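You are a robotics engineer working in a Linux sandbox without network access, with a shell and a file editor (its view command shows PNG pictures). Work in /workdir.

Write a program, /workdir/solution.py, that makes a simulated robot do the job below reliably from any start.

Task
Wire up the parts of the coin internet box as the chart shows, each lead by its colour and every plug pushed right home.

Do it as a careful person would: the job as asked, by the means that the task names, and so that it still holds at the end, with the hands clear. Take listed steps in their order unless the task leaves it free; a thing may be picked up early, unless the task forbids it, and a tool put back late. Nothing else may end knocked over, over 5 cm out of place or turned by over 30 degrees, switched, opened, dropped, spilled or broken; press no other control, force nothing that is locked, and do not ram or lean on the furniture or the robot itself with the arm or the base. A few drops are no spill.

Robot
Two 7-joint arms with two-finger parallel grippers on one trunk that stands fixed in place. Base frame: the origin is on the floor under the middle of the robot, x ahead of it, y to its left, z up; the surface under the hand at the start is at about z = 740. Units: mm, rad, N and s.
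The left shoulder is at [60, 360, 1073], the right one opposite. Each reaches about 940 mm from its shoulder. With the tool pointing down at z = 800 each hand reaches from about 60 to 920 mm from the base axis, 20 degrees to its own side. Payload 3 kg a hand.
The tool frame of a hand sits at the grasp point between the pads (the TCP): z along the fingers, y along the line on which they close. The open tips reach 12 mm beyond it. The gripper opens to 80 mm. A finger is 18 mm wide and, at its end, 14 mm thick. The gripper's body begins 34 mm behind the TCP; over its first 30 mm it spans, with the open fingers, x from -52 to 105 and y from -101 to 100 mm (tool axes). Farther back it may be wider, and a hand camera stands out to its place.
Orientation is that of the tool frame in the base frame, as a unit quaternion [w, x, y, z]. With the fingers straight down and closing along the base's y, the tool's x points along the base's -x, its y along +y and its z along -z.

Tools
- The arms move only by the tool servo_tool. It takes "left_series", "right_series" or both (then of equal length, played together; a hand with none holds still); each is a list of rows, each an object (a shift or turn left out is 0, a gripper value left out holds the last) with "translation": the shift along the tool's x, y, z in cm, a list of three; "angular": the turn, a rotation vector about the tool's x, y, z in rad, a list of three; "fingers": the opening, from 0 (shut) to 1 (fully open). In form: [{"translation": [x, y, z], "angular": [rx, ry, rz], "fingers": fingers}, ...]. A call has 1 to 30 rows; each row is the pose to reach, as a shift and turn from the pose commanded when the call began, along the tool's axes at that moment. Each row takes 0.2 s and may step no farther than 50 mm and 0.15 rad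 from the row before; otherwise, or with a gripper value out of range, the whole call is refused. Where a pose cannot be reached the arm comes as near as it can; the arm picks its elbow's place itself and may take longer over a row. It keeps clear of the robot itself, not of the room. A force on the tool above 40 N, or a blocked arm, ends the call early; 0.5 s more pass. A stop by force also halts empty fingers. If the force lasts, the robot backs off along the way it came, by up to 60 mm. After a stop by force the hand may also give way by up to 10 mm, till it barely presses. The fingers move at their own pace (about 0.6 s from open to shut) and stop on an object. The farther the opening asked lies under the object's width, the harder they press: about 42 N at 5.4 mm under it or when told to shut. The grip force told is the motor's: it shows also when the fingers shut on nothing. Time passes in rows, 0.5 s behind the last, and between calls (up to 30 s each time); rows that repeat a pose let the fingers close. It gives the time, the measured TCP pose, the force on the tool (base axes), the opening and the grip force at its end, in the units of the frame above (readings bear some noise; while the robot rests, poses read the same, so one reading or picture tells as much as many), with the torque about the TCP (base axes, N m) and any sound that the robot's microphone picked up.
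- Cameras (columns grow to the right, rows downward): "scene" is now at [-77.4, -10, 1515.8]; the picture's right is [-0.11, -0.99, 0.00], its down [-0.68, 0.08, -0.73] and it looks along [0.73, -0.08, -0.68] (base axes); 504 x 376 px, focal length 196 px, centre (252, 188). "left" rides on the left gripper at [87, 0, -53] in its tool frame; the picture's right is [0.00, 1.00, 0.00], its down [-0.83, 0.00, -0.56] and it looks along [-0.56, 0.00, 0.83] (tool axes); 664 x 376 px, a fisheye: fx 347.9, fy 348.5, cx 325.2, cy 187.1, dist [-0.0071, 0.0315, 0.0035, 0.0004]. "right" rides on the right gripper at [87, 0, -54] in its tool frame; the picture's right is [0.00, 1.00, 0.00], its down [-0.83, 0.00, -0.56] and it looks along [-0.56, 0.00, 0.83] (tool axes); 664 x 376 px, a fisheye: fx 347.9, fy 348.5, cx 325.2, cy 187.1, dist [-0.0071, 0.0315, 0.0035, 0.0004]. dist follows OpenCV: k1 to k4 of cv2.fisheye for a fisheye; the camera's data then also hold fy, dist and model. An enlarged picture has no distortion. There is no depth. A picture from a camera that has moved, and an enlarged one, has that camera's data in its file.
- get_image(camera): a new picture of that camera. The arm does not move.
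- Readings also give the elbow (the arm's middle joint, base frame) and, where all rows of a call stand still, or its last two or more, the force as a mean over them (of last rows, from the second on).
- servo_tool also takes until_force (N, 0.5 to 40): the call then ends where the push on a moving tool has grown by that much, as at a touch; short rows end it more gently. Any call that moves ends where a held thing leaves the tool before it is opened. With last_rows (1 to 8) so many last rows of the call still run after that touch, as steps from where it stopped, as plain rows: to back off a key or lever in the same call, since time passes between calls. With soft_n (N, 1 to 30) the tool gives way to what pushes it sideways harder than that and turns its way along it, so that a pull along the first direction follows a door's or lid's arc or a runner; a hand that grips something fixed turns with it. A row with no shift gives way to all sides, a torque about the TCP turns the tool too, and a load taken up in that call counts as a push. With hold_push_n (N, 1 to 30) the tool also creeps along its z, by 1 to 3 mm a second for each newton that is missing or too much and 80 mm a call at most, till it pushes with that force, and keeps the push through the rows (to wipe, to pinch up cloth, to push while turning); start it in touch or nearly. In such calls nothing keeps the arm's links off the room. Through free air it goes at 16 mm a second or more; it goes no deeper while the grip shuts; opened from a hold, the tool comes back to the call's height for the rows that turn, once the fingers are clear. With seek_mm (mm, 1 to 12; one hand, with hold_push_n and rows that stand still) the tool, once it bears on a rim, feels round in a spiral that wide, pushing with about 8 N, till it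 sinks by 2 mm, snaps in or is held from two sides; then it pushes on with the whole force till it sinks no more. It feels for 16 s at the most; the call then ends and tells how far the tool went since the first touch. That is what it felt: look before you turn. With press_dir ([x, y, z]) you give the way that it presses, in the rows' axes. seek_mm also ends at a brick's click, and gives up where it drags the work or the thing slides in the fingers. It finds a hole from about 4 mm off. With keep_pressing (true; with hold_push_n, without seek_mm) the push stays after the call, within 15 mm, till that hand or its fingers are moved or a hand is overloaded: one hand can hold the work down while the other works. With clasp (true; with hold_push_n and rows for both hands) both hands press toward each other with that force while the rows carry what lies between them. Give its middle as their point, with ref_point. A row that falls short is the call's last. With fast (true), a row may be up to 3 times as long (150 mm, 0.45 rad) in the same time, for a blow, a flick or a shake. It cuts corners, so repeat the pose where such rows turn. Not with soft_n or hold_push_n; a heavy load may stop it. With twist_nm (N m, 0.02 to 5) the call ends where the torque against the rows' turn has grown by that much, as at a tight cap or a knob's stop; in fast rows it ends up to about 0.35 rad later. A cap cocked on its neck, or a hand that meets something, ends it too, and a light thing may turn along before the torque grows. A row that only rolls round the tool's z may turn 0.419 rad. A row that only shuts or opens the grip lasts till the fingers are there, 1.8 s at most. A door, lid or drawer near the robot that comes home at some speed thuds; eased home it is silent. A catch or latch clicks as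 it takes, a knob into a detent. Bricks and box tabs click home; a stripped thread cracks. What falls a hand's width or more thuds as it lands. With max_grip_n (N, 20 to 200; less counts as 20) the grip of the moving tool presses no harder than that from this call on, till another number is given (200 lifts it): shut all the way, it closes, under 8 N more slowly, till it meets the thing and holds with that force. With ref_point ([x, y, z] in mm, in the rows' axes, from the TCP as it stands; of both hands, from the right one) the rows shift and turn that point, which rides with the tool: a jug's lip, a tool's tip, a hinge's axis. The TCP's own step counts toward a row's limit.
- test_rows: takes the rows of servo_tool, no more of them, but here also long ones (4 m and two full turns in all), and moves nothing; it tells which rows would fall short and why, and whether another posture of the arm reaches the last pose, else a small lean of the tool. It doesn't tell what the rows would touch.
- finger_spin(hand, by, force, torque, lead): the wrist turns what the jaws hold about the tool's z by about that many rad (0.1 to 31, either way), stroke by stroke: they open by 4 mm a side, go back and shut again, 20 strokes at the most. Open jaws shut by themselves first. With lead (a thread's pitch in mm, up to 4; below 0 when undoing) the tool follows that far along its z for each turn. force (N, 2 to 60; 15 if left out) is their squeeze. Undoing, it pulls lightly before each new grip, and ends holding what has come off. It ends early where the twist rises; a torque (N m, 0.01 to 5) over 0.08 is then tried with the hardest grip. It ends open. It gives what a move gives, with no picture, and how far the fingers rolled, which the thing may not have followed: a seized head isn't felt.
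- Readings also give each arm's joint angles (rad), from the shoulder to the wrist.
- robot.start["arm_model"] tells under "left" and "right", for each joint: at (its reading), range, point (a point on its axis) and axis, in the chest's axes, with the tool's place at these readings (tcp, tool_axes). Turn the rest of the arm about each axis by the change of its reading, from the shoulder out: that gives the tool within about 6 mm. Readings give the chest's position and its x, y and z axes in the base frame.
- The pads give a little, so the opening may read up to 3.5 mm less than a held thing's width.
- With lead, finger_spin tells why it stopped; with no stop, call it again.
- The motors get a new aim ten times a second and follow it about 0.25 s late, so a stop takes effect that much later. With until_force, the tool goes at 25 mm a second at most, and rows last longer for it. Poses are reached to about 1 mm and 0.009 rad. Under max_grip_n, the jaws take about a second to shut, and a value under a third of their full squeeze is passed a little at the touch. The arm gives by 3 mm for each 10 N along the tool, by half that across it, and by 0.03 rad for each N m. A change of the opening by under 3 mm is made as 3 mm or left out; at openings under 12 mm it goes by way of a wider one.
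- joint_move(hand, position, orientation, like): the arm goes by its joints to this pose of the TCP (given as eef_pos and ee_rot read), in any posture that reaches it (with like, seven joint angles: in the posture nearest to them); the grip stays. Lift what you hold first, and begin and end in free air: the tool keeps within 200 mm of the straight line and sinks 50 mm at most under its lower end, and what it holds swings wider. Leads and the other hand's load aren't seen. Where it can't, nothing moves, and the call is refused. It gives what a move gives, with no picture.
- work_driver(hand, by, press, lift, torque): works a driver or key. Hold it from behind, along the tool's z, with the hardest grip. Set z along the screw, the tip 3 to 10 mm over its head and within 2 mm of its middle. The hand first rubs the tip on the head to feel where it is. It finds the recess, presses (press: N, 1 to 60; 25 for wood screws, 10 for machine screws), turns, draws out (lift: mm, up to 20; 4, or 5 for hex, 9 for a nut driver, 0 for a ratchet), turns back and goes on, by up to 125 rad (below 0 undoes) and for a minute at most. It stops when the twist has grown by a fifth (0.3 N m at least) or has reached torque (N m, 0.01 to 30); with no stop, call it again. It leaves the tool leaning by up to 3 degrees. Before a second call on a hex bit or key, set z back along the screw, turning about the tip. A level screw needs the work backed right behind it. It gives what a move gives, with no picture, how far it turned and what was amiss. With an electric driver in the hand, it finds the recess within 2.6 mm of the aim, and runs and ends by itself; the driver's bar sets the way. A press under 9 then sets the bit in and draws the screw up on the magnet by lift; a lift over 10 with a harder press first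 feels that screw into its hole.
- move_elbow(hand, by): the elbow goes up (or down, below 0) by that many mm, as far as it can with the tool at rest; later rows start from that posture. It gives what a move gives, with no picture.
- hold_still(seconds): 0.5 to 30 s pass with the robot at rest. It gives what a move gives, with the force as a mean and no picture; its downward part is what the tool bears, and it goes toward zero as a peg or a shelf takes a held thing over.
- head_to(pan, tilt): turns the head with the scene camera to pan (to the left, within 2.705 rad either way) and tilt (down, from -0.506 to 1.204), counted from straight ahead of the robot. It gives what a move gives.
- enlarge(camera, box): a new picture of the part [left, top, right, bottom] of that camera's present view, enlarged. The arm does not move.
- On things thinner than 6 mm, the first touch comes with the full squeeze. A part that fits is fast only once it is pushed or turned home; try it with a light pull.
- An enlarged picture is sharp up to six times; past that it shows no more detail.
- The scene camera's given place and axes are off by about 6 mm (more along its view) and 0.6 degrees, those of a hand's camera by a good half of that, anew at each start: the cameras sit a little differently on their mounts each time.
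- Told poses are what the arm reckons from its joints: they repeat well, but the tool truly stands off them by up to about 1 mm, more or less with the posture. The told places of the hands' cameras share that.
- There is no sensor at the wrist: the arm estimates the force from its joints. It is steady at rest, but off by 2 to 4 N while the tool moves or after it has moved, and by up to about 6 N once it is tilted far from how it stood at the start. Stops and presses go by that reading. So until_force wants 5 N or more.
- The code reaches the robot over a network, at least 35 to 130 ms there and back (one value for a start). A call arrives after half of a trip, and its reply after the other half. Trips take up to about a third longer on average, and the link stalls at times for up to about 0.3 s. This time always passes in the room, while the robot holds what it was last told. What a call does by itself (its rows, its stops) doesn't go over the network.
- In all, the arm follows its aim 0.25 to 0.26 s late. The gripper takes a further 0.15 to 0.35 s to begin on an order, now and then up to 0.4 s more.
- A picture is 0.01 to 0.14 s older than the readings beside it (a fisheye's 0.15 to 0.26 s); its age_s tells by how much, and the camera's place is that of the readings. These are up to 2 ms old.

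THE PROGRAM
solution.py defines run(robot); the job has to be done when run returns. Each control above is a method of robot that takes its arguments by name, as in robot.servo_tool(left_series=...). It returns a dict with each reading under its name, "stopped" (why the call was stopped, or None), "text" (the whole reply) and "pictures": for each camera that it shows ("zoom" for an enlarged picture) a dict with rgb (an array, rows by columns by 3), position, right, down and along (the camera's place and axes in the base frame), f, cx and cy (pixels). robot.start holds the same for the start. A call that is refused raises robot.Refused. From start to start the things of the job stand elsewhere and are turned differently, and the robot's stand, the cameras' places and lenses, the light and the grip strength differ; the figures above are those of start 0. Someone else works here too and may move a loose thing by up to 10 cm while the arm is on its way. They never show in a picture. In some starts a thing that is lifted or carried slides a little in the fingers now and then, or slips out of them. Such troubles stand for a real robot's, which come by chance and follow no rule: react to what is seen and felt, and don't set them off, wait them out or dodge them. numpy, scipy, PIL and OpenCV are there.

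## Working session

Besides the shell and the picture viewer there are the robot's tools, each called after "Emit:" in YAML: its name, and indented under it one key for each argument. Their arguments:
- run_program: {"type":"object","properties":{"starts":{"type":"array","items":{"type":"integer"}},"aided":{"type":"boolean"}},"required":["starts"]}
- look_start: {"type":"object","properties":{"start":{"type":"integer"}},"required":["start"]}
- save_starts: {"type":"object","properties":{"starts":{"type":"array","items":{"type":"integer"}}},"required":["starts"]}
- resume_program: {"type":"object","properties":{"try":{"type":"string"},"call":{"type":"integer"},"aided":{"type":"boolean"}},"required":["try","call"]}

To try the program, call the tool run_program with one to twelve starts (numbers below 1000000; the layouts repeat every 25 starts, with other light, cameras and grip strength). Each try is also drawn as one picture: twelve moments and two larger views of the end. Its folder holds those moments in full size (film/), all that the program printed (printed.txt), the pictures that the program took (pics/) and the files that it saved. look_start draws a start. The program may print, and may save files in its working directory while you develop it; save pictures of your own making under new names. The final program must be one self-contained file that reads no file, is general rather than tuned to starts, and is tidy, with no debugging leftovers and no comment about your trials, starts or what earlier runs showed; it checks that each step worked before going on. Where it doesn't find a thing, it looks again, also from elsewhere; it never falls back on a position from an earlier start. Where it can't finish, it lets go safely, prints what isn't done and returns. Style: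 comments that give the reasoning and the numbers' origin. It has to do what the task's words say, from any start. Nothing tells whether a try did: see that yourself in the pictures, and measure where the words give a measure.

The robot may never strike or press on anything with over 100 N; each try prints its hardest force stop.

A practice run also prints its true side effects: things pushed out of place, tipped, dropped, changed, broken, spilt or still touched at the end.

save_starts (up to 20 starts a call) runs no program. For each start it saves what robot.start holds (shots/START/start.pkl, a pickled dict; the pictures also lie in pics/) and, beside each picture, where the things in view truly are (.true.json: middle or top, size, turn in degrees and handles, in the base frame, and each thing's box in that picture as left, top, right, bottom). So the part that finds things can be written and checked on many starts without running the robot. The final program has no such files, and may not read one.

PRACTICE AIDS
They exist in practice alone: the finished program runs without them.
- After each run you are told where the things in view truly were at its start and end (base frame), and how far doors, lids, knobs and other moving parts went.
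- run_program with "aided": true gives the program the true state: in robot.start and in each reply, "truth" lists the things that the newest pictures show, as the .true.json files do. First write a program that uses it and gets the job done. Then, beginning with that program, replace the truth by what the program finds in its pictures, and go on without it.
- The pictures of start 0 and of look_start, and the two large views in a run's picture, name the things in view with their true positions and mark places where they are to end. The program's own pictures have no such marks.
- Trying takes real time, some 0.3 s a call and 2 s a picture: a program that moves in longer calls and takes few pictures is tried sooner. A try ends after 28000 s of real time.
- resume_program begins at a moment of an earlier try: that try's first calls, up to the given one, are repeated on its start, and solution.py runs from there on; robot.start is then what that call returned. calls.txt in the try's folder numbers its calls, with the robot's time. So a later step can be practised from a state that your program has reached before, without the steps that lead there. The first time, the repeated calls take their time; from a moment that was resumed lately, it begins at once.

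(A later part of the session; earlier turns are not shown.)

```bash
cd /workdir && cat src/4_table.py src/5_ahead.py
```

```text
# -------------------------------------------------------- looking at the table

MAP_CORNER = np.array([-700.0, -290.0])  # y and x of the first cell of the 1 mm cable maps
MAP_SHAPE = (300, 1200)
# Four overlapping pictures cover all that the leads can reach beside the board.
SURVEY = {"left": (310, 37), "right": (-237, -510)}
BY_CABLE = ("tug", "haul")  # the steps that take a cable rather than a plug
STRIDE = 6.0  # between the points of a traced cable


def survey_pose(hand, back=0.0):
    """The camera 480 over the table and looking almost straight down, or set back from there."""
    return camera_at((-190 - back, np.mean(SURVEY[hand]), 480 - back), -20 + back / 8)


def table_sheet(view, middle, size):
    """Drawn on the level of a lying plug's axis."""
    return Sheet(view, np.array([middle[0], middle[1], 6.0]), (0, 1, 0), (1, 0, 0), size, 0.5)


def overlook(arms):
    return [table_sheet(arms.look(hand, (-125, y, 6), 185), (-135, y), (364, 300))
            for hand in HANDS for y in SURVEY[hand]]


def find_table_edge(sheet):
    """The x at which the wood gives way to the grey floor."""
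    x = sheet.points[:, 0, 0]
    red, _, blue = np.log(np.median(sheet.rgb, 1) + 8).T
    warmth = red - blue
    floor = (warmth < np.median(warmth[(x > -130) & (x < -30)]) - 0.2) & (x < -130)
    floor = np.convolve(floor, np.ones(30), "full")[:len(x)] == 30  # 15 mm of it, more than any cable
    return x[floor].max() if floor.any() else x[0]


def cells(points):
    """Indices into a cable map."""
    index = np.round(np.asarray(points)[..., 1::-1] - MAP_CORNER).astype(int)
    return np.clip(index[..., 1], 0, MAP_SHAPE[0] - 1), np.clip(index[..., 0], 0, MAP_SHAPE[1] - 1)


def distances_to(mask):
    return cv2.distanceTransform((~mask).astype(np.uint8), cv2.DIST_L2, 3)


class Table:
    """What the hands see from their survey poses.

    plugs lie loose, half_in stand in a socket without having latched, and the
    open sockets are empty.  cables holds a map for each tint.
    """

    def __init__(self, arms, edge=None):
        self.arms = arms
        sheets = overlook(arms)
        self.edge = np.median([find_table_edge(sheet) for sheet in sheets]) if edge is None else edge
        layers = [Colours(sheet, self.edge) for sheet in sheets]
        self.eyes = [sheet.eye for sheet in sheets]
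        self.half_in = self.check_sockets(layers)
        self.open = [socket for socket in SOCKETS if socket not in arms.seated and socket not in self.half_in]
        found = [plug for colours in layers for plug in self.candidates(colours)]
        self.plugs = sort_out(found, self.open)
        if len(self.plugs) < len(self.open):  # look again, from another side
            arms.move({hand: [survey_pose(hand, back=110)] for hand in HANDS}, rest=True)
            for sheet in overlook(arms):
                found += self.candidates(Colours(sheet, self.edge))
            self.plugs = sort_out(found, self.open)
        self.plugs = [plug for plug in self.plugs if plug.place[0] > self.edge + 8]  # the others hang
        self.lying_on = functools.cache(self.lying_on)
        self.cables = {name: np.zeros(MAP_SHAPE, bool) for name in layers[0].share}
        self.map_cables(layers)

    def check_sockets(self, layers):
        """Strikes off plugs that have been pulled loose; returns those that are still half in."""
        arms, half_in = self.arms, {}
        for socket in SOCKETS:
            if socket in arms.tried:
                gap = find_in_socket(min(layers, key=lambda c: abs(c.sheet.points[..., 1].mean() - socket.y)), socket)
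                # From this far a gap is good to 1.5 mm, and a latch holds up to 2 mm out.  If
                # a plug still seems to stand out after it has latched thrice, the latch is right.
                if gap is None or (gap > 3 and arms.latches[socket] < 3):
                    arms.seated.discard(socket)
                if gap is None:
                    arms.tried.discard(socket)
                elif socket not in arms.seated:
                    half_in[socket] = seated(socket, max(gap, 0))
        return half_in

    def without_plugged(self, colours):
        for plug in [*map(seated, self.arms.seated), *self.half_in.values()]:
            colours.hide(plug)
        return colours

    def candidates(self, colours):
        """The likely plugs in one sheet, but for those that their cables wouldn't reach."""
        plugs = find_plugs(self.without_plugged(colours), self.open)
        return [plug for plug in plugs if self.anchor(plug.colour) is None
                or np.linalg.norm(plug.place - self.anchor(plug.colour)) < CABLE_LENGTH[plug.colour] + 45]

    def map_cables(self, layers):
        for colours in layers:
            for plug in self.plugs:
                colours.hide(plug)
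            for name, share in colours.share.items():
                # A cable is 8 pixels wide; the fringes of other colours are thinner.
                cable = cv2.morphologyEx((share > 0.5).astype(np.uint8), cv2.MORPH_OPEN, np.ones((4, 4))) > 0
                self.cables[name][cells(colours.sheet.points[cable])] = True
        self.gaps = {name: distances_to(cable) for name, cable in self.cables.items()}
        self.room = np.min(list(self.gaps.values()), 0)  # from every cell to the nearest cable

    def look_closer(self, hand, spot, plug):
        """Maps the cables round spot anew, and measures the plug again if it lies there."""
        sheet = table_sheet(self.arms.look(hand, spot, 75), spot, (140, 140))
        colours = self.without_plugged(Colours(sheet, self.edge))
        if plug.match and np.linalg.norm((plug.place - spot)[:2]) < 40:
            again = fit_plug(colours, plug.colour, plug.kind, plug.place, [plug.heading])
            if again.match < 0.7 * plug.match or np.linalg.norm(again.place - plug.place) > 18:
                raise Setback(f"the {plug.colour} plug is no longer where it was")
            plug.place, plug.heading, plug.covered = again.place, again.heading, again.covered
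        for cable in self.cables.values():
            cable[cells(sheet.points[sheet.seen])] = False
        self.map_cables([colours])

    def anchor(self, colour):
        """Where that lead's cable leaves its fixed end, or None while both ends are loose."""
        if colour == "grey":
            return GREY_OUTLET
        ends = [socket for socket in SOCKETS if socket.colour == colour and socket not in self.open]
        return np.array([HOME_X - HALF_BODY - RELIEF, ends[0].y, SOCKET_Z]) if ends else None

    def trace(self, colour, start, heading):
        """Points along a cable, from start till it ends, leaves the table or is lost."""
        own = np.exp(-self.gaps[tint(colour)] / 2)
        worth = np.maximum(own, 0.45 * (self.room < 1))  # it may run on under another cable
        path, bends = [np.array(start[:2], float)], np.arange(-45, 46, 5)
        while len(path) * STRIDE < CABLE_LENGTH[colour] and path[-1][0] > self.edge + 3:
            ways = np.array([turn(heading + bend)[:2, 0] for bend in bends])
            ahead = path[-1] + ways[:, None] * np.arange(2, 18, 2)[:, None]
            scores = worth[cells(ahead)].mean(1) - (bends / 100) ** 2
            if scores.max() < 0.25 and len(path) > 2:  # the start may be hidden by its own plug
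                break
            heading += bends[scores.argmax()]
            path.append(path[-1] + STRIDE * ways[scores.argmax()])
        while len(path) > 1 and own[cells(path[-1])] < 0.3:
            path.pop()

    def cable_of(self, plug):
        return self.trace(plug.colour, plug.place - turn(plug.heading)[:, 0] * (HALF_BODY + RELIEF), plug.heading + 180)

    def lying_on(self, plug):
        """The colours of the cables that run over that plug's cable."""
        path = self.cable_of(plug)
        along = cells(np.linspace(path[:-1], path[1:], 5))
        hidden = self.gaps[tint(plug.colour)][along] > 1.5
        return {colour for colour in CABLE_LENGTH if (self.cables[tint(colour)][along] & hidden).any()}

    def winds(self, plug, *corners):
        """The cost of carrying a plug over a cable that its own runs under, on a way through those corners.

        That winds the two together, and the twist leaves the lead's other plug lying askew.
        """
        way = cells(np.concatenate([np.linspace(*np.broadcast_arrays(a, b), 90) for a, b in zip(corners, corners[1:])]))
        return 7.0 * sum((self.gaps[name][way] < 2).any(0) for name in set(map(tint, self.lying_on(plug))))

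    def cable_to_missing(self, colour):
        """The cable that leads to an end that can't be seen, traced from the lead's other end."""
        others, anchor = [plug for plug in self.plugs if plug.colour == colour], self.anchor(colour)
        if others:
            return self.cable_of(others[0])
        if anchor is None:
            return np.empty((0, 2))
        eye = min(self.eyes, key=lambda eye: abs(eye[1] - anchor[1]))
        start = anchor - (8, 0, 0)
        return self.trace(colour, eye + (start - eye) * (eye[2] - 6) / (eye[2] - start[2]), 180)

    def clutter(self, pose, opening):
        """How much of the hand's underside would come down on cables.

        A cable on the table is 4 high, and 8 where it crosses another.
        """
        points = hand_points(pose, opening)
        points = points[points[:, 2] < 9]
        over = points[self.room[cells(points)] < 2.5, 2]
        return min(0.03 * (9 - over).sum(), 2.0) + 3.0 * (over < 4.2).any()

    def closed(self):
        """The colours of the leads that are in at both ends."""
        return set(CABLE_LENGTH) - {socket.colour for socket in self.open}

    def overhang(self, pose, opening):
        """The cost of coming down on, or in between, cables that hang in the air from their sockets."""
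        points = hand_points(pose, opening)
        low = points[(points[:, 2] < SOCKET_Z) & (points[:, 0] > -90), 1]
        lands = any((np.abs(low - socket.y) < 4).any() for socket in SOCKETS if socket not in self.open)
        return 9.0 * lands + 6.0 * any(in_loop(colour, pose) for colour in self.closed())

    def hurdles(self, start, goals):
        """The cost of hanging cables that a hand would meet, low over the table, on its way to each goal."""
        lines = [loop_of(colour) for colour in self.closed() - {"yellow"}]
        lines += [np.array([(0, socket.y), (-105, socket.y)]) for socket in SOCKETS if socket not in self.open]
        return 6.0 * (sum(crosses(start, goals, line) for line in lines) > 0)

    def caught(self, step):
        """The cost of other cables that lie between the jaws.

        The pads pass over one that lies flat, but would pinch and kink one that is raised:
        one that hangs from a socket near by, or runs over the plug or the start of its cable.
        """
        plug = step.plug
        neck = cells(plug.place - np.outer(np.arange(20, 51, 2), turn(plug.heading)[:, 0]))
        low = step.pose[:3] + tool_axes(step.pose) @ (PAD_EDGE * (np.sign(step.pose[4]), 1, 1))
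        grid = np.stack(np.meshgrid(np.arange(-11, 12, 2), np.linspace(-0.5, 0.5, 21) * (step.opening + 4), 0), -1)
        area = cells(grid.reshape(-1, 3) @ turn(step.pose[3]).T + step.pose[:3])
        cost = 0.0
        for name, gaps in self.gaps.items():
            foreign = name != tint(plug.colour)
            if gaps[area].min() < 1 and (foreign or step.action == "plug in"):
                hangs = any(tint(socket.colour) == name and np.hypot(low[0], low[1] - socket.y) < 185
                            for socket in SOCKETS if socket not in self.open)
                on_neck = foreign and step.action not in BY_CABLE and gaps[neck].min() < 5.5
                cost += 12.0 if hangs or plug.covered > 0.04 else 8.0 if on_neck else 4.0 if low[2] < 4.2 else 0.5
        return cost

# -------------------------------------------------------------- looking ahead
# The order matters: a lead that is plugged in comes to lie over those that are still
# loose.  Cables are modelled as a few straight pieces on the table's plan.  Every
# place here may be an array of places, so that all spots for a plug are rated at once.

OPEN_X = -112.0  # from here outward the hand, 101 to each side, fits across any plug
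KNEE_X = -125.0  # a plugged-in cable hangs straight out about this far before it bends aside
MOVE_COST = 3.5  # of moving a plug without plugging it in


def near_boxes(places):
    """Whether a plug there has to be fetched before it can be gripped by its sides."""
    return (places[..., 0] > OPEN_X + 6) & (places[..., 1] > -540) & (places[..., 1] < 400)


def ends_of(colour):
    """The y of a lead's left and right end when it is plugged in."""
    return [GREY_OUTLET[1]] * (colour == "grey") + [socket.y for socket in SOCKETS if socket.colour == colour]


def loop_of(colour):
    (left, right), depth = ends_of(colour), LOOP_DEPTH[colour]
    bend = min((left - right) / 3, depth / 2)
    return np.array([(0, left), (bend - depth, left), (-depth, left - bend),
                     (-depth, right + bend), (bend - depth, right), (0, right)])


def in_loop(colour, places):
    """Whether places lie inside a short lead's loop, which hangs in the air and leaves no room for a hand."""
    left, right = ends_of(colour)
    inside = (places[..., 1] < left) & (places[..., 1] > right) & (places[..., 0] > -LOOP_DEPTH[colour])
    return inside & (colour != "yellow")


def tethered(place, post, length):
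    """The place, drawn toward post till it is no farther from it than length."""
    way = place - post
    return post + way * np.minimum(1, length / (np.linalg.norm(way, axis=-1, keepdims=True) + 1e-9))


def shoved(place, post, length, slack):
    """Where a lead's loose end comes to lie with that length of cable between it and post.

    A taut cable draws it along.  One that gets more slack than it had is stiff enough
    to shove it aside, by about 0.6 of the gain and by 80 at most.
    """
    way = place - post
    shove = np.clip(0.6 * (length - np.linalg.norm(way, axis=-1) - slack), 0, 80) * np.sign(way[..., 1])
    return tethered(place, post, length) + shove[..., None] * (0, 1)


def span_of(colour):
    """How far apart the middles of a lead's plugs can be."""
    return CABLE_LENGTH[colour] + 2 * (HALF_BODY + RELIEF)


def distance_to_line(place, corners):
    distances = []
    for a, b in zip(corners, corners[1:]):
        share = ((place - a) * (b - a)).sum(-1) / (((b - a) ** 2).sum(-1) + 1e-9)
        distances.append(np.linalg.norm(a + np.clip(share, 0, 1)[..., None] * (b - a) - place, axis=-1))
    return functools.reduce(np.minimum, distances)


def crosses(start, end, corners):
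    """Whether the stretch from start to end crosses the line through the corners."""
    def side(a, b, place):
        return (b - a)[..., 0] * (place - a)[..., 1] > (b - a)[..., 1] * (place - a)[..., 0]

    return sum((side(a, b, start) != side(a, b, end)) & (side(start, end, a) != side(start, end, b))
               for a, b in zip(corners, corners[1:])) > 0


class Outlook:
    """The trouble still to come, if the loose plugs go in in the best order.

    places tells where the plug for each open socket lies, and on_top holds the
    pairs of colours (upper, lower) of leads that lie across each other.
    """

    def __init__(self, places, on_top, edge):
        self.places, self.on_top, self.edge = places, on_top, edge
        self.leads = {colour: frozenset(socket for socket in places if socket.colour == colour)
                      for colour in CABLE_LENGTH}
        self.hindrance, self.upset, self.after = map(functools.cache, (self.hindrance, self.upset, self.after))

    def slack(self, colour):
        """Of a lead that has both ends loose."""
        one, twin = self.leads[colour]
        return span_of(colour) - np.linalg.norm(self.places[one] - self.places[twin], axis=-1)

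    def line(self, colour, done, toward=None):
        """Corners of a lead's cable once its plugs in done are in.  It ends at the plug for toward."""
        loose = sorted(self.leads[colour] - done, key=lambda socket: socket == toward)
        if len(loose) != 1:
            return [self.places[socket] for socket in loose] or loop_of(colour)
        y = sum(ends_of(colour)) - loose[0].y
        knee, place = np.array([KNEE_X, y]), self.places[loose[0]]
        if done:
            place = shoved(place, knee, span_of(colour) - (HOME_X - KNEE_X), self.slack(colour))
        return [np.array([0, y]), knee, place]

    def hindrance(self, socket, own_done, colour, done):
        """What the lead of that colour does to the plug for socket."""
        start, place = self.line(socket.colour, own_done, socket)[-2:]
        line, closed = self.line(colour, done), done == self.leads[colour]
        # The fingers that fetch a plug from by the boxes reach 50 to each side of it.
        covered = sum(near_boxes(place) * np.clip(3.3 - np.abs(place[..., 1] - end.y) / 20, 0, 1)
                      for end in SOCKETS if end.colour == colour and end not in self.leads[colour] - done)
        if colour == socket.colour:
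            return 11.0 * covered
        on_top = (colour, socket.colour) in self.on_top
        cost = 2.5 * crosses(start, place, line) if on_top and not closed else 0.0  # it would be lifted too
        if done or closed:
            laid = line if closed else [*line[:2], tethered(line[2], line[1], 110)]  # the rest stays as it lies
            covered = covered + np.clip(2 - distance_to_line(place, laid) / 20, 0, 1) + closed * in_loop(colour, place)
            if done or on_top:  # carried over a cable that its own runs under, it would wind round it
                cost = cost + 5.0 * (crosses(start, place, laid) & crosses(place, np.array([-20, socket.y]), laid))
        # Out in the open a covered plug can be drawn out by its cable; by the boxes, hardly.
        return cost + np.minimum(covered, 1) * np.where(near_boxes(place), 11.0, 6.0)

    def starting_with(self, socket, done=frozenset()):
        """The trouble to come if that plug, already within reach, is next."""
        own = self.leads[socket.colour]
        cost = sum(self.hindrance(socket, done & own, colour, done & lead) for colour, lead in self.leads.items())
        for twin in own - done - {socket}:
            cost = cost + self.upset(socket, twin)
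        return cost + self.after(done | {socket})

    def upset(self, socket, twin):
        """What plugging in a lead's first end does to its twin."""
        _, knee, end = self.line(socket.colour, frozenset([socket]))
        place = self.places[twin]
        moved, before, after = (np.linalg.norm(way, axis=-1) for way in (end - place, place - knee, end - knee))
        # Moved, it may end anywhere, and shoved along the table's edge it may fall.  A twist in
        # the cable can roll it over, which does no harm if it is the round one.
        falls = np.clip((after - before) / 40, 0, 1) * np.clip((self.edge + 48 - place[..., 0]) / 5, 0, 4)
        return moved / 120 + falls + 4.0 * (twin.kind == USB)

    def after(self, done=frozenset()):
        costs = [self.starting_with(socket, done) + MOVE_COST * near_boxes(place)
                 for socket, place in self.places.items() if socket not in done]
        return functools.reduce(np.minimum, costs) if costs else 0.0
```

```bash
cd /workdir && cat src/6_plan.py
```

```text
# ------------------------------------------------------------------ planning

# pose and opening are those of the grip; goal is a socket, or the pose at which to let go, after the poses in way.
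Step = namedtuple("Step", "cost action plug hand pose opening goal way", defaults=[()])

MARGIN = 1.3  # least gap to anything fixed; the calibrated hand is good to under 1 mm
CARRY = 62.0  # lift that takes a held plug over the seated ones, whose tops are at 50
SHIFT = 26.0  # lift that takes it over lying plugs; no more, since its cable drags what lies on it

# Side grips as (pitch, TCP behind the body's front, cost).  The hand leans so that it clears the
# boxes' faces, but beyond 33 its camera meets the table.  Only the steep grip clears the antenna.
SIDE_GRIPS = ((25, 18.0, 0.0), (28, 21.0, 0.3), (31, 23.8, 0.6))
# Heights of the pads' lowest edge: deep for a firm hold, or just over a loose cable.
SIDE_HEIGHTS = ((2.8, 0.0), (4.8, 0.5))
# End-to-end pinches as (extra yaw, pitch, the pads' lowest edge short of the plug's axis, cost).
# The steeper ones reach nearer the boxes; the last turn the camera away over their tops.
PINCHES = ((0, 25, 3.5, 0.0), (0, 29, 3.5, 0.3), (0, 33, 3.5, 0.8), (0, 33, 5.0, 1.5), (0, 35, 6.0, 2.5),
           (180, -33, 4.0, 3.0), (180, -36, 5.5, 3.5))
PINCH_HEIGHT, PINCH_OPENING = 8.8, 64.0  # the pads pass over cables, and round a plug 52 long
# A plug held end to end rolls as the hand's pitch changes; past 41 degrees it falls on its face.
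ROLLS, ROLL_ANGLE = ((0, 33, 3.5, 0.0), (180, -37, 3.5, 0.0)), 70.0

# Places where a plug may be put, all within the survey's pictures.
SPOT_X, SPOT_Y = np.arange(-216.0, -7, 8), np.arange(-636.0, 441, 12)
SPOTS = np.array(list(itertools.product(SPOT_X, SPOT_Y)))


def nearest_spots(places):
    return (np.abs(places[:, :1] - SPOT_X).argmin(1) * len(SPOT_Y) + np.abs(places[:, 1:2] - SPOT_Y).argmin(1))


def way_down(pose):
    """Waypoints to just over a grip, coming from the robot's side to stay off the boxes."""
    return [shifted(pose, x=-35, z=85), shifted(pose, x=-6, z=32), shifted(pose, z=15)]


def way_across(pose, goal):
    """From a grip on the table to just over the pose at which to let go."""
    way = [shifted(pose, x=-3, z=12), shifted(pose, x=-12, z=SHIFT)]
    if pose[0] > -53:  # straight out first, since turning takes room
        way.append(np.r_[-65.0, way[-1][1:]])
    return [*way, shifted(goal, z=SHIFT), shifted(goal, z=9)]


def way_to_socket(pose, ready):
    """From a side grip on the table to the pose ready in front of a socket.

    The hand turns to face the boxes while it is still far enough out to do so.
    """
    over = np.r_[min(pose[0] - 6, OPEN_X - 8), pose[1], pose[2] + CARRY, pose[3:]]
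    facing = np.r_[-95.0, ready[1], pose[2] + CARRY, ready[3:]]
    return [shifted(pose, z=15), shifted(pose, x=-6, z=32), over, facing, shifted(ready, x=-8, z=8), ready]


def hold_of(plug, pose):
    """Where the middle of the plug is in the tool once the jaws have centred it."""
    return (plug.place - pose[:3]) @ tool_axes(pose) * (1, 0, 1)


def home_pose(step):
    return pose_with(hold_of(step.plug, step.pose), seated(step.goal).place, 0.0, step.pose[4])


def heading_of(way):
    return np.degrees(np.arctan2(way[1], way[0]))


def run_of(cable, index):
    """The direction of a traced cable at one of its points."""
    way = cable[index + 2] - cable[max(index - 2, 0)]
    return way / np.linalg.norm(way)


def buckling(push):
    """The cost of pushing a cable that far along itself.  It follows a pull, but a push bends it in some direction."""
    return (np.clip(push - 20, 0, None) / 48) ** 2


def chain_of(cable, index, unseen):
    """Links of a cable from its point at index back to its plug.  unseen: cable between the two that wasn't traced."""
    beyond = np.linspace(0, unseen + HALF_BODY + RELIEF, int(unseen / 24) + 2)[1:]
    return [*cable[index::-4], *(cable[0] + np.outer(beyond, -run_of(cable, 0)))]


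def trailing(chain, goals):
    """Where the far end of a chain ends up when its first link is drawn straight to each goal."""
    links = [np.tile(point, (len(goals), 1)) for point in chain]
    for share in np.linspace(0, 1, 13)[1:]:
        links[0] = chain[0] + share * (goals - chain[0])
        for n in range(1, len(chain)):
            links[n] = tethered(links[n], links[n - 1], np.linalg.norm(chain[n] - chain[n - 1]))
    return links[-1]


def cheapest(steps, is_possible):
    return next(filter(is_possible, sorted(steps, key=lambda step: step.cost)), None)


class Planner:
    """Chooses the next step for one look at the table.

    Costs are in no unit: 1 is a slight drawback, and 10 a likely failure.
    """

    def __init__(self, table, history):
        self.table, self.arms, self.history = table, table.arms, history
        places = {socket: np.array([table.edge, socket.y]) for socket in table.open}  # for plugs not seen
        places.update({self.socket_for(plug): plug.place[:2].copy() for plug in table.plugs})
        on_top = {(colour, plug.colour) for plug in table.plugs for colour in table.lying_on(plug)}
        self.outlook = Outlook(places, on_top, table.edge)
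        self.prospects = functools.cache(self.prospects)
        self.missing = list(self.missing_plugs())
        self.hanging = [plug for plug in self.missing if plug.place[0] < table.edge + 35]

    def socket_for(self, plug):
        """A lead's left plug goes to its left socket, so that the cable doesn't cross itself."""
        def alike(things):
            return [thing for thing in things if (thing.colour, thing.kind) == (plug.colour, plug.kind)]

        sockets, twins = alike(self.table.open), [twin for twin in alike(self.table.plugs) if twin is not plug]
        if twins:
            return sockets[0] if plug.place[1] > twins[0].place[1] else sockets[-1]
        return min(sockets, key=lambda socket: abs(socket.y - plug.place[1]))

    def prospects(self, socket):
        """How the trouble to come would grow if the plug for that socket were moved to each of SPOTS."""
        now, colour = self.outlook, socket.colour
        places = {**now.places, socket: SPOTS}
        for twin in now.leads[colour] - {socket}:
            places[twin] = shoved(places[twin], SPOTS, span_of(colour), now.slack(colour))
        on_top = now.on_top | {(colour, other) for other in CABLE_LENGTH}
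        return Outlook(places, on_top, now.edge).after() - now.after()

    def past(self, plug, action):
        """The earlier steps of that kind that left the plug where it is."""
        return [step for step in self.history if step.action == action and step.plug.colour == plug.colour
                and np.linalg.norm(step.plug.place - plug.place) < 14]

    def fits(self, pose, opening, but=None):
        """Whether the hand can come down to that pose."""
        plugs = [plug for plug in (*self.table.plugs, *self.table.half_in.values()) if plug is not but]
        way = [pose, shifted(pose, z=5), shifted(pose, z=10), *way_down(pose), np.mean(way_down(pose)[:2], 0)]
        return all(self.arms.clearance(at, opening, plugs) >= MARGIN for at in way)

    def priced(self, step):
        """Adds the cost of cables in the way, and of earlier tries, the more so the more alike they were."""
        tries = sum(2.0 + 2.0 * (past.hand == step.hand) * ((np.abs(past.pose - step.pose).max() < (20, 2.5)).sum())
                    for past in self.past(step.plug, step.action))
        cables = self.table.clutter(step.pose, step.opening) + self.table.overhang(step.pose, step.opening)
        return step._replace(cost=step.cost + tries + cables + self.table.caught(step))

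    # Steps that end in a socket.

    def side_grips(self, plug, socket, hands):
        """Ways to take a plug by its sides, camera behind it, that also work at its socket."""
        for hand, askew, (pitch, back, lean_cost), (height, height_cost) in itertools.product(
                hands, (0, 12, -12, 24, -24), SIDE_GRIPS, SIDE_HEIGHTS):
            # The jaws square up a plug that lies askew, about the middle of the pads' touch.
            yaw = wrist_yaw(hand, plug.heading + askew)
            touch = plug.place + turn(plug.heading)[:, 0] * (HALF_BODY - back + 3)
            pose = pose_with(PAD_EDGE, (0, 0, height), yaw, pitch)
            pose[:2] = (touch - 3 * turn(yaw)[:, 0])[:2]
            step = Step(lean_cost + height_cost + (askew / 17) ** 2, "plug in", plug, hand, pose, None, socket)
            strain = self.arms.strain(hand, pose) + self.arms.strain(hand, home_pose(step))
            if np.isfinite(strain) and self.arms.clearance(home_pose(step), plug.kind.width + 8) >= MARGIN:
                for room, room_cost in ((16, 0.0), (8, 0.6)):
                    opening = plug.kind.width + room + 30 * abs(np.sin(np.radians(askew)))
                    yield step._replace(cost=step.cost + room_cost + strain, opening=opening)

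    def plug_in(self, plug, hands=HANDS):
        """The best way to plug it in straight from where it lies, or None."""
        steps = map(self.priced, self.side_grips(plug, self.socket_for(plug), hands))
        return cheapest(steps, lambda step: self.fits(step.pose, step.opening))

    def press(self, socket):
        """The best way to take hold of a plug that stands in its socket, or None."""
        plug, steps = self.table.half_in[socket], []
        for hand, (pitch, back, cost) in itertools.product(HANDS, SIDE_GRIPS):
            pose = pose_with(PAD_EDGE, (0, socket.y, SOCKET_Z - 3.2), 0.0, pitch)
            pose[0] = plug.place[0] + HALF_BODY - back
            cost += self.arms.strain(hand, pose) + 3 * len(self.past(plug, "press"))
            step = Step(cost, "press", plug, hand, pose, plug.kind.width + 12, socket)
            if np.isfinite(cost) and self.arms.clearance(home_pose(step), step.opening) >= MARGIN:
                steps.append(step)
        return cheapest(steps, lambda step: self.fits(step.pose, step.opening))

    # Steps that end on the table.

    def mess(self, plug, spots):
        """How bad each spot is to lie on: it should be bare, away from other plugs and well on the table."""
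        table, brink = self.table, self.table.edge - spots[:, 0]
        around = np.array(list(itertools.product((-14, 0, 14), (-24, -8, 8, 24))))
        others = np.min([gaps for name, gaps in table.gaps.items() if name != tint(plug.colour)], 0)
        costs = (np.clip(8 - others[cells(spots[:, None] + around)], 0, 8).mean(1) / 2
                 + np.clip(brink + 70, 0, None) / 18 + np.clip(brink + 35, 0, None) / 5)
        for other in table.plugs:
            if other is not plug:
                costs += np.clip(65 - np.linalg.norm(spots - other.place[:2], axis=1), 0, None) / 16
        return costs

    def spot_costs(self, plug, spots):
        """How bad each spot is as a new place for that plug, which should also ease what is to come."""
        costs = (self.mess(plug, spots) + np.clip(spots[:, 0] - OPEN_X + 8, 0, 30) / 30
                 + self.prospects(self.socket_for(plug))[nearest_spots(spots)])
        return np.where(np.linalg.norm(spots - plug.place[:2], axis=1) < 25, np.inf, costs)

    def tether(self, colour, places, height, length):
        """Infinite where that much cable won't reach, with 25 to spare, from the lead's fixed end to a place."""
        anchor = self.table.anchor(colour)
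        if anchor is None:
            return 0.0
        return np.where(np.hypot(np.linalg.norm(places - anchor[:2], axis=1), anchor[2] - height) > length - 25, np.inf, 0)

    def carry_costs(self, plug, start, goals, length):
        """What it does to the rest if a point of that plug's cable is carried from start to each goal.

        length is the cable from that point on to the lead's other end.
        """
        table, anchor = self.table, self.table.anchor(plug.colour)
        costs = np.linalg.norm(goals - start, axis=1) / 150 + self.tether(plug.colour, goals, 0, length)
        end = start if anchor is None else np.array([KNEE_X, anchor[1]])
        for twin in table.plugs:
            if twin.colour == plug.colour and twin is not plug:
                place, reach = twin.place[:2], length + HALF_BODY + RELIEF
                end = shoved(place, goals, reach, reach - np.linalg.norm(place - start))
                costs += np.clip(np.linalg.norm(end - place, axis=1) / 40, 0, 1) * self.mess(twin, end)
        for other in table.plugs:  # the cable should not be laid over them
            if other.colour != plug.colour:
                costs += np.clip(4 - distance_to_line(other.place[:2], [goals, tethered(end, goals, 250)]) / 7, 0, 2.5)
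        return costs

    def can_carry(self, step):
        return self.fits(step.goal, step.opening, step.plug) and all(
            self.arms.clearance(at, step.opening) >= MARGIN for at in np.linspace(*step.way[-3:-1], 6))

    def first_with_goal(self, grips, with_goal):
        """The best of the few cheapest grips that fit and have somewhere to go, or None."""
        grips = sorted(map(self.priced, grips), key=lambda step: step.cost)
        grips = itertools.islice((step for step in grips if self.fits(step.pose, step.opening)), 8)
        return cheapest(itertools.islice(filter(None, map(with_goal, grips)), 3), bool)

    def pinches(self, action, plug, hands, sides, kinds, height):
        """Ways to take a plug end to end: the hand then lies along the boxes."""
        for hand, side, askew, (flip, pitch, short, cost) in itertools.product(
                hands, sides, (0, 7, -7, 14, -14), kinds):
            lean = plug.heading + side
            edge = (*(plug.place - short * turn(lean)[:, 0])[:2], height)
            pose = pose_with(PAD_EDGE * (np.sign(pitch), 1, 1), edge, wrist_yaw(hand, lean + askew + flip), pitch)
            cost += (askew / 10) ** 2 + self.arms.strain(hand, pose) + (wrapped(pose[3]) / 130) ** 2
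            if np.isfinite(cost) and self.arms.clearance(pose, PINCH_OPENING) >= MARGIN:
                yield Step(cost, action, plug, hand, pose, PINCH_OPENING, None)

    def with_resting_place(self, step):
        """A pinch with the best pose to put its plug down at, or None.

        That is a good spot from which a side grip works.  The plug is turned somewhat
        toward the boxes, because its cable turns it back when it is let go.
        """
        table, plug, socket = self.table, step.plug, self.socket_for(step.plug)
        place, heading = plug.place[:2], np.sign(plug.heading) * max(min(abs(plug.heading), 68), abs(plug.heading) - 55)
        back, backs = (places - (HALF_BODY + RELIEF) * turn(facing)[:2, 0]
                       for places, facing in ((place, plug.heading), (SPOTS, heading)))
        costs = (self.spot_costs(plug, SPOTS) + self.carry_costs(plug, back, backs, CABLE_LENGTH[plug.colour])
                 + buckling((place - SPOTS) @ turn(plug.heading)[:2, 0])
                 + table.hurdles(place, SPOTS) + table.winds(plug, place, SPOTS))
        costs[near_boxes(SPOTS) | (SPOTS[:, 0] < table.edge + 40)] = np.inf
        middle, height, pitch = plug.place, plug.place[2], step.pose[4]
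        if step.action == "roll":  # it is let go just over the table, since the pads then lie beside it
            middle, height = np.r_[place, plug.kind.width / 2], plug.kind.width / 2 + 3.5
            pitch -= np.sign(pitch) * ROLL_ANGLE
        hold = (middle - step.pose[:3]) @ tool_axes(step.pose)
        for best in np.argsort(costs)[:200]:
            goal = pose_with(hold, (*SPOTS[best], height), step.pose[3] + heading - plug.heading, pitch)
            whole = step._replace(cost=step.cost + costs[best] + self.arms.strain(step.hand, goal),
                                  goal=goal, way=way_across(step.pose, goal))
            if np.isfinite(whole.cost) and self.can_carry(whole):
                settled = Plug(plug.colour, plug.kind, (*SPOTS[best], plug.place[2]), heading + np.sign(heading) * 15)
                if any(self.arms.clearance(grip.pose, grip.opening) >= MARGIN
                       for grip in self.side_grips(settled, socket, HANDS)):
                    return whole
        return None

    def fetch(self, plug, hands=HANDS):
        """The best way to carry it to a better place, or None."""
        return self.first_with_goal(self.pinches("fetch", plug, hands, (90, -90), PINCHES, PINCH_HEIGHT),
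                                    self.with_resting_place)

    def roll(self, plug, hands=HANDS):
        """The best way to roll it off its side, or None.  If its cable has rolled it back, the other way."""
        rolls = sum(step.action == "roll" and step.plug.colour == plug.colour for step in self.history)
        height = plug.kind.width / 2 + 2.9  # the pads just miss the cone
        return self.first_with_goal(self.pinches("roll", plug, hands, [90 * (-1) ** rolls], ROLLS, height),
                                    self.with_resting_place)

    def cable_from(self, plug):
        """Its cable as traced, and how much of it is unseen before that.  A plug that wasn't found has no match."""
        if plug.match:
            return self.table.cable_of(plug), 0.0
        cable = self.table.cable_to_missing(plug.colour)[::-1]
        return cable, max(CABLE_LENGTH[plug.colour] - len(cable) * STRIDE, 10)

    def cable_grips(self, action, plug, cable, hands):
        """Ways to take a cable that lies on the table, fingers upright; goal tells at which of its points."""
        # The nearer to its plug, the surer the result, above all if the plug is to be lifted.
        indices, far = (range(3, 50, 2), 60) if action == "tug" else ((0, 1, 2, *range(3, 30, 2)), 15)
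        for index, hand, flip, askew in itertools.product(indices, hands, (0, 180), (0, 25, -25)):
            if index < len(cable) - 2 and self.table.gaps[tint(plug.colour)][cells(cable[index])] < 1:
                yaw = wrist_yaw(hand, heading_of(run_of(cable, index)) + 180 + flip + askew)
                pose = np.r_[cable[index], PAD_EDGE[2] + MARGIN + 0.1, yaw, 0.0]
                cost = index * STRIDE / far + (askew / 25) ** 2 + self.arms.strain(hand, pose)
                if np.isfinite(cost) and pose[0] > self.table.edge:
                    yield Step(cost, action, plug, hand, pose, 24.0, index)
                    if not askew:
                        yield Step(cost + 0.8, action, plug, hand, pose, 14.0, index)

    def with_tug_goal(self, step, cable, unseen):
        """A cable grip with the best pose to draw it to, or None."""
        plug, index, start = step.plug, step.goal, step.pose[:2]
        chain, run = chain_of(cable, index, unseen), run_of(cable, index)
        goals = SPOTS[::2][(np.linalg.norm(SPOTS[::2] - start, axis=1) < 260) & (np.abs(SPOTS[::2, 1] + 80) < 480)]
        ways = goals - start
        # What trails is less sure than what is carried, so the goal has to be good for a tenth more or less.
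        costs = (np.mean([self.spot_costs(plug, trailing(chain, start + share * ways)) for share in (0.9, 1.1)], 0)
                 + self.carry_costs(plug, start, goals, CABLE_LENGTH[plug.colour] - index * STRIDE - unseen)
                 + buckling(0.7 * ways @ run) + np.clip(-ways @ run, 0, None) / 15  # and the plug isn't pushed
                 + self.table.hurdles(start, goals))
        costs[goals[:, 0] < self.table.edge + 40] = np.inf
        for best in np.argsort(costs)[:150]:
            swing = np.clip(wrapped(heading_of(ways[best]) - heading_of(run)), -50, 50)
            goal = np.r_[goals[best], step.pose[2] + 3, step.pose[3] + swing, 0.0]
            whole = step._replace(cost=step.cost + costs[best] + self.arms.strain(step.hand, goal),
                                  goal=goal, way=way_across(step.pose, goal))
            if np.isfinite(whole.cost) and self.can_carry(whole):
                return whole
        return None

    def tug(self, plug, hands=HANDS):
        """The best way to draw it into the open by its cable, or None."""
        cable, unseen = self.cable_from(plug)
        return self.first_with_goal(self.cable_grips("tug", plug, cable, hands),
                                    lambda step: self.with_tug_goal(step, cable, unseen))

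    def with_haul_goal(self, step, cable, unseen):
        """A cable grip with the best way to haul up the plug that hangs from it, or None.

        Merely drawn, the plug would slide along the edge.  So it is lifted till it
        dangles, and then trails behind the hand as that comes down along the table.
        """
        plug, index, start = step.plug, step.goal, step.pose[:2]
        run, length = run_of(cable, index), CABLE_LENGTH[plug.colour] - index * STRIDE - unseen
        lift, side = min(index * STRIDE + unseen + HALF_BODY + RELIEF, 230), np.copysign(1, run[1])
        spots = SPOTS[~near_boxes(SPOTS) & (SPOTS[:, 0] > self.table.edge + 70) & (np.abs(SPOTS[:, 1] - start[1]) < 260)]
        tops, goals = spots + (0, 0.3 * side * lift), spots + (0, side * lift)
        costs = (self.spot_costs(plug, spots) + self.carry_costs(plug, start, goals, length)
                 + self.tether(plug.colour, tops, lift, length) + buckling(0.7 * (goals - start) @ run))
        yaw = step.pose[3] + wrapped(90 * side - heading_of(run))
        for best in np.argsort(costs)[:150]:
            top, goal = (np.r_[place[best], step.pose[2] + z, yaw, 0.0] for place, z in ((tops, lift + 10), (goals, 3)))
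            whole = step._replace(cost=step.cost + costs[best] + self.arms.strain(step.hand, goal), goal=goal,
                                  way=[shifted(step.pose, z=12), shifted(step.pose, z=45), top, shifted(goal, z=9)])
            if np.isfinite(whole.cost) and self.can_carry(whole):
                return whole
        return None

    def haul(self, plug, hands=HANDS):
        """The best way to bring it back from over the table's edge, or None."""
        cable, unseen = self.cable_from(plug)
        return self.first_with_goal(self.cable_grips("haul", plug, cable, hands),
                                    lambda step: self.with_haul_goal(step, cable, unseen))

    def missing_plugs(self):
        """A stand-in, where its cable was last seen, for each plug that should lie loose and wasn't found."""
        found = {self.socket_for(plug) for plug in self.table.plugs}
        for colour, socket in {socket.colour: socket for socket in self.table.open if socket not in found}.items():
            cable = self.table.cable_to_missing(colour)
            if len(cable) > 2:
                yield Plug(colour, socket.kind, (*cable[-1], 6.0), 0.0)

    # The choice.

    def choose(self):
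        """The best step of all, or None."""
        table, outlook = self.table, self.outlook
        options = [(-20, self.press(socket)) for socket in table.half_in]
        # A plug that hangs over the edge comes first.  One that is hidden may yet be uncovered.
        options += [(-30, self.haul(plug)) if plug in self.hanging else (8, self.tug(plug)) for plug in self.missing]
        # A plug under another lead had better wait, and one at the brink had better not.
        delay = {plug: 8 * plug.covered - np.clip((table.edge + 22 - plug.place[0]) / 2, 0, None) for plug in table.plugs}
        stuck = set()
        for plug in table.plugs:
            socket, step = self.socket_for(plug), None if self.past(plug, "on its side") else self.plug_in(plug)
            trouble = outlook.starting_with(socket) - outlook.after()
            trouble += table.winds(plug, plug.place[:2], (-95, socket.y), (-30, socket.y))
            options.append((trouble + delay[plug], step))
            if step is None or step.cost > 5:
                stuck.add(plug)

        def best():
            return min(((rank + step.cost, step) for rank, step in options if step),
                       key=lambda pair: pair[0], default=(np.inf, None))

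        for plug in table.plugs:
            # A move that has to be made anyway is no loss; by the boxes, the outlook already counts it.
            # Every move of a lead makes the next one dearer, so that they come to an end.  And a lead
            # that is let go while its other end hangs may slide off the table.
            moves = sum(step.plug.colour == plug.colour and step.action != "plug in" for step in self.history)
            rank = (MOVE_COST * (plug not in stuck or near_boxes(plug.place)) + moves / 2
                    + 20 * any(twin.colour == plug.colour for twin in self.hanging))
            if rank + self.prospects(self.socket_for(plug)).min() + min(delay[plug], 0) < best()[0] - 1:
                carry = self.roll if self.past(plug, "on its side") else self.fetch
                step = carry(plug)
                if step and (plug in stuck or step.cost + delay[plug] < -1):  # unless it has to be, only for a gain
                    options.append((rank + delay[plug], step))
                if plug in stuck:
                    options.append((rank + (6 if carry == self.roll else 1.5), self.tug(plug)))
        return best()[1]

    def revise(self, step):
        """The same kind of step by the same hand, planned again on what a closer look showed."""
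        if step.action == "press":
            return step
        again = getattr(self, step.action.replace(" ", "_"))(step.plug, [step.hand])
        if again is None or (again.cost > step.cost + 6 and not self.past(step.plug, step.action)):
            raise Setback(f"from near by, the {step.plug.colour} lead can't be gripped as planned")
        return again
```

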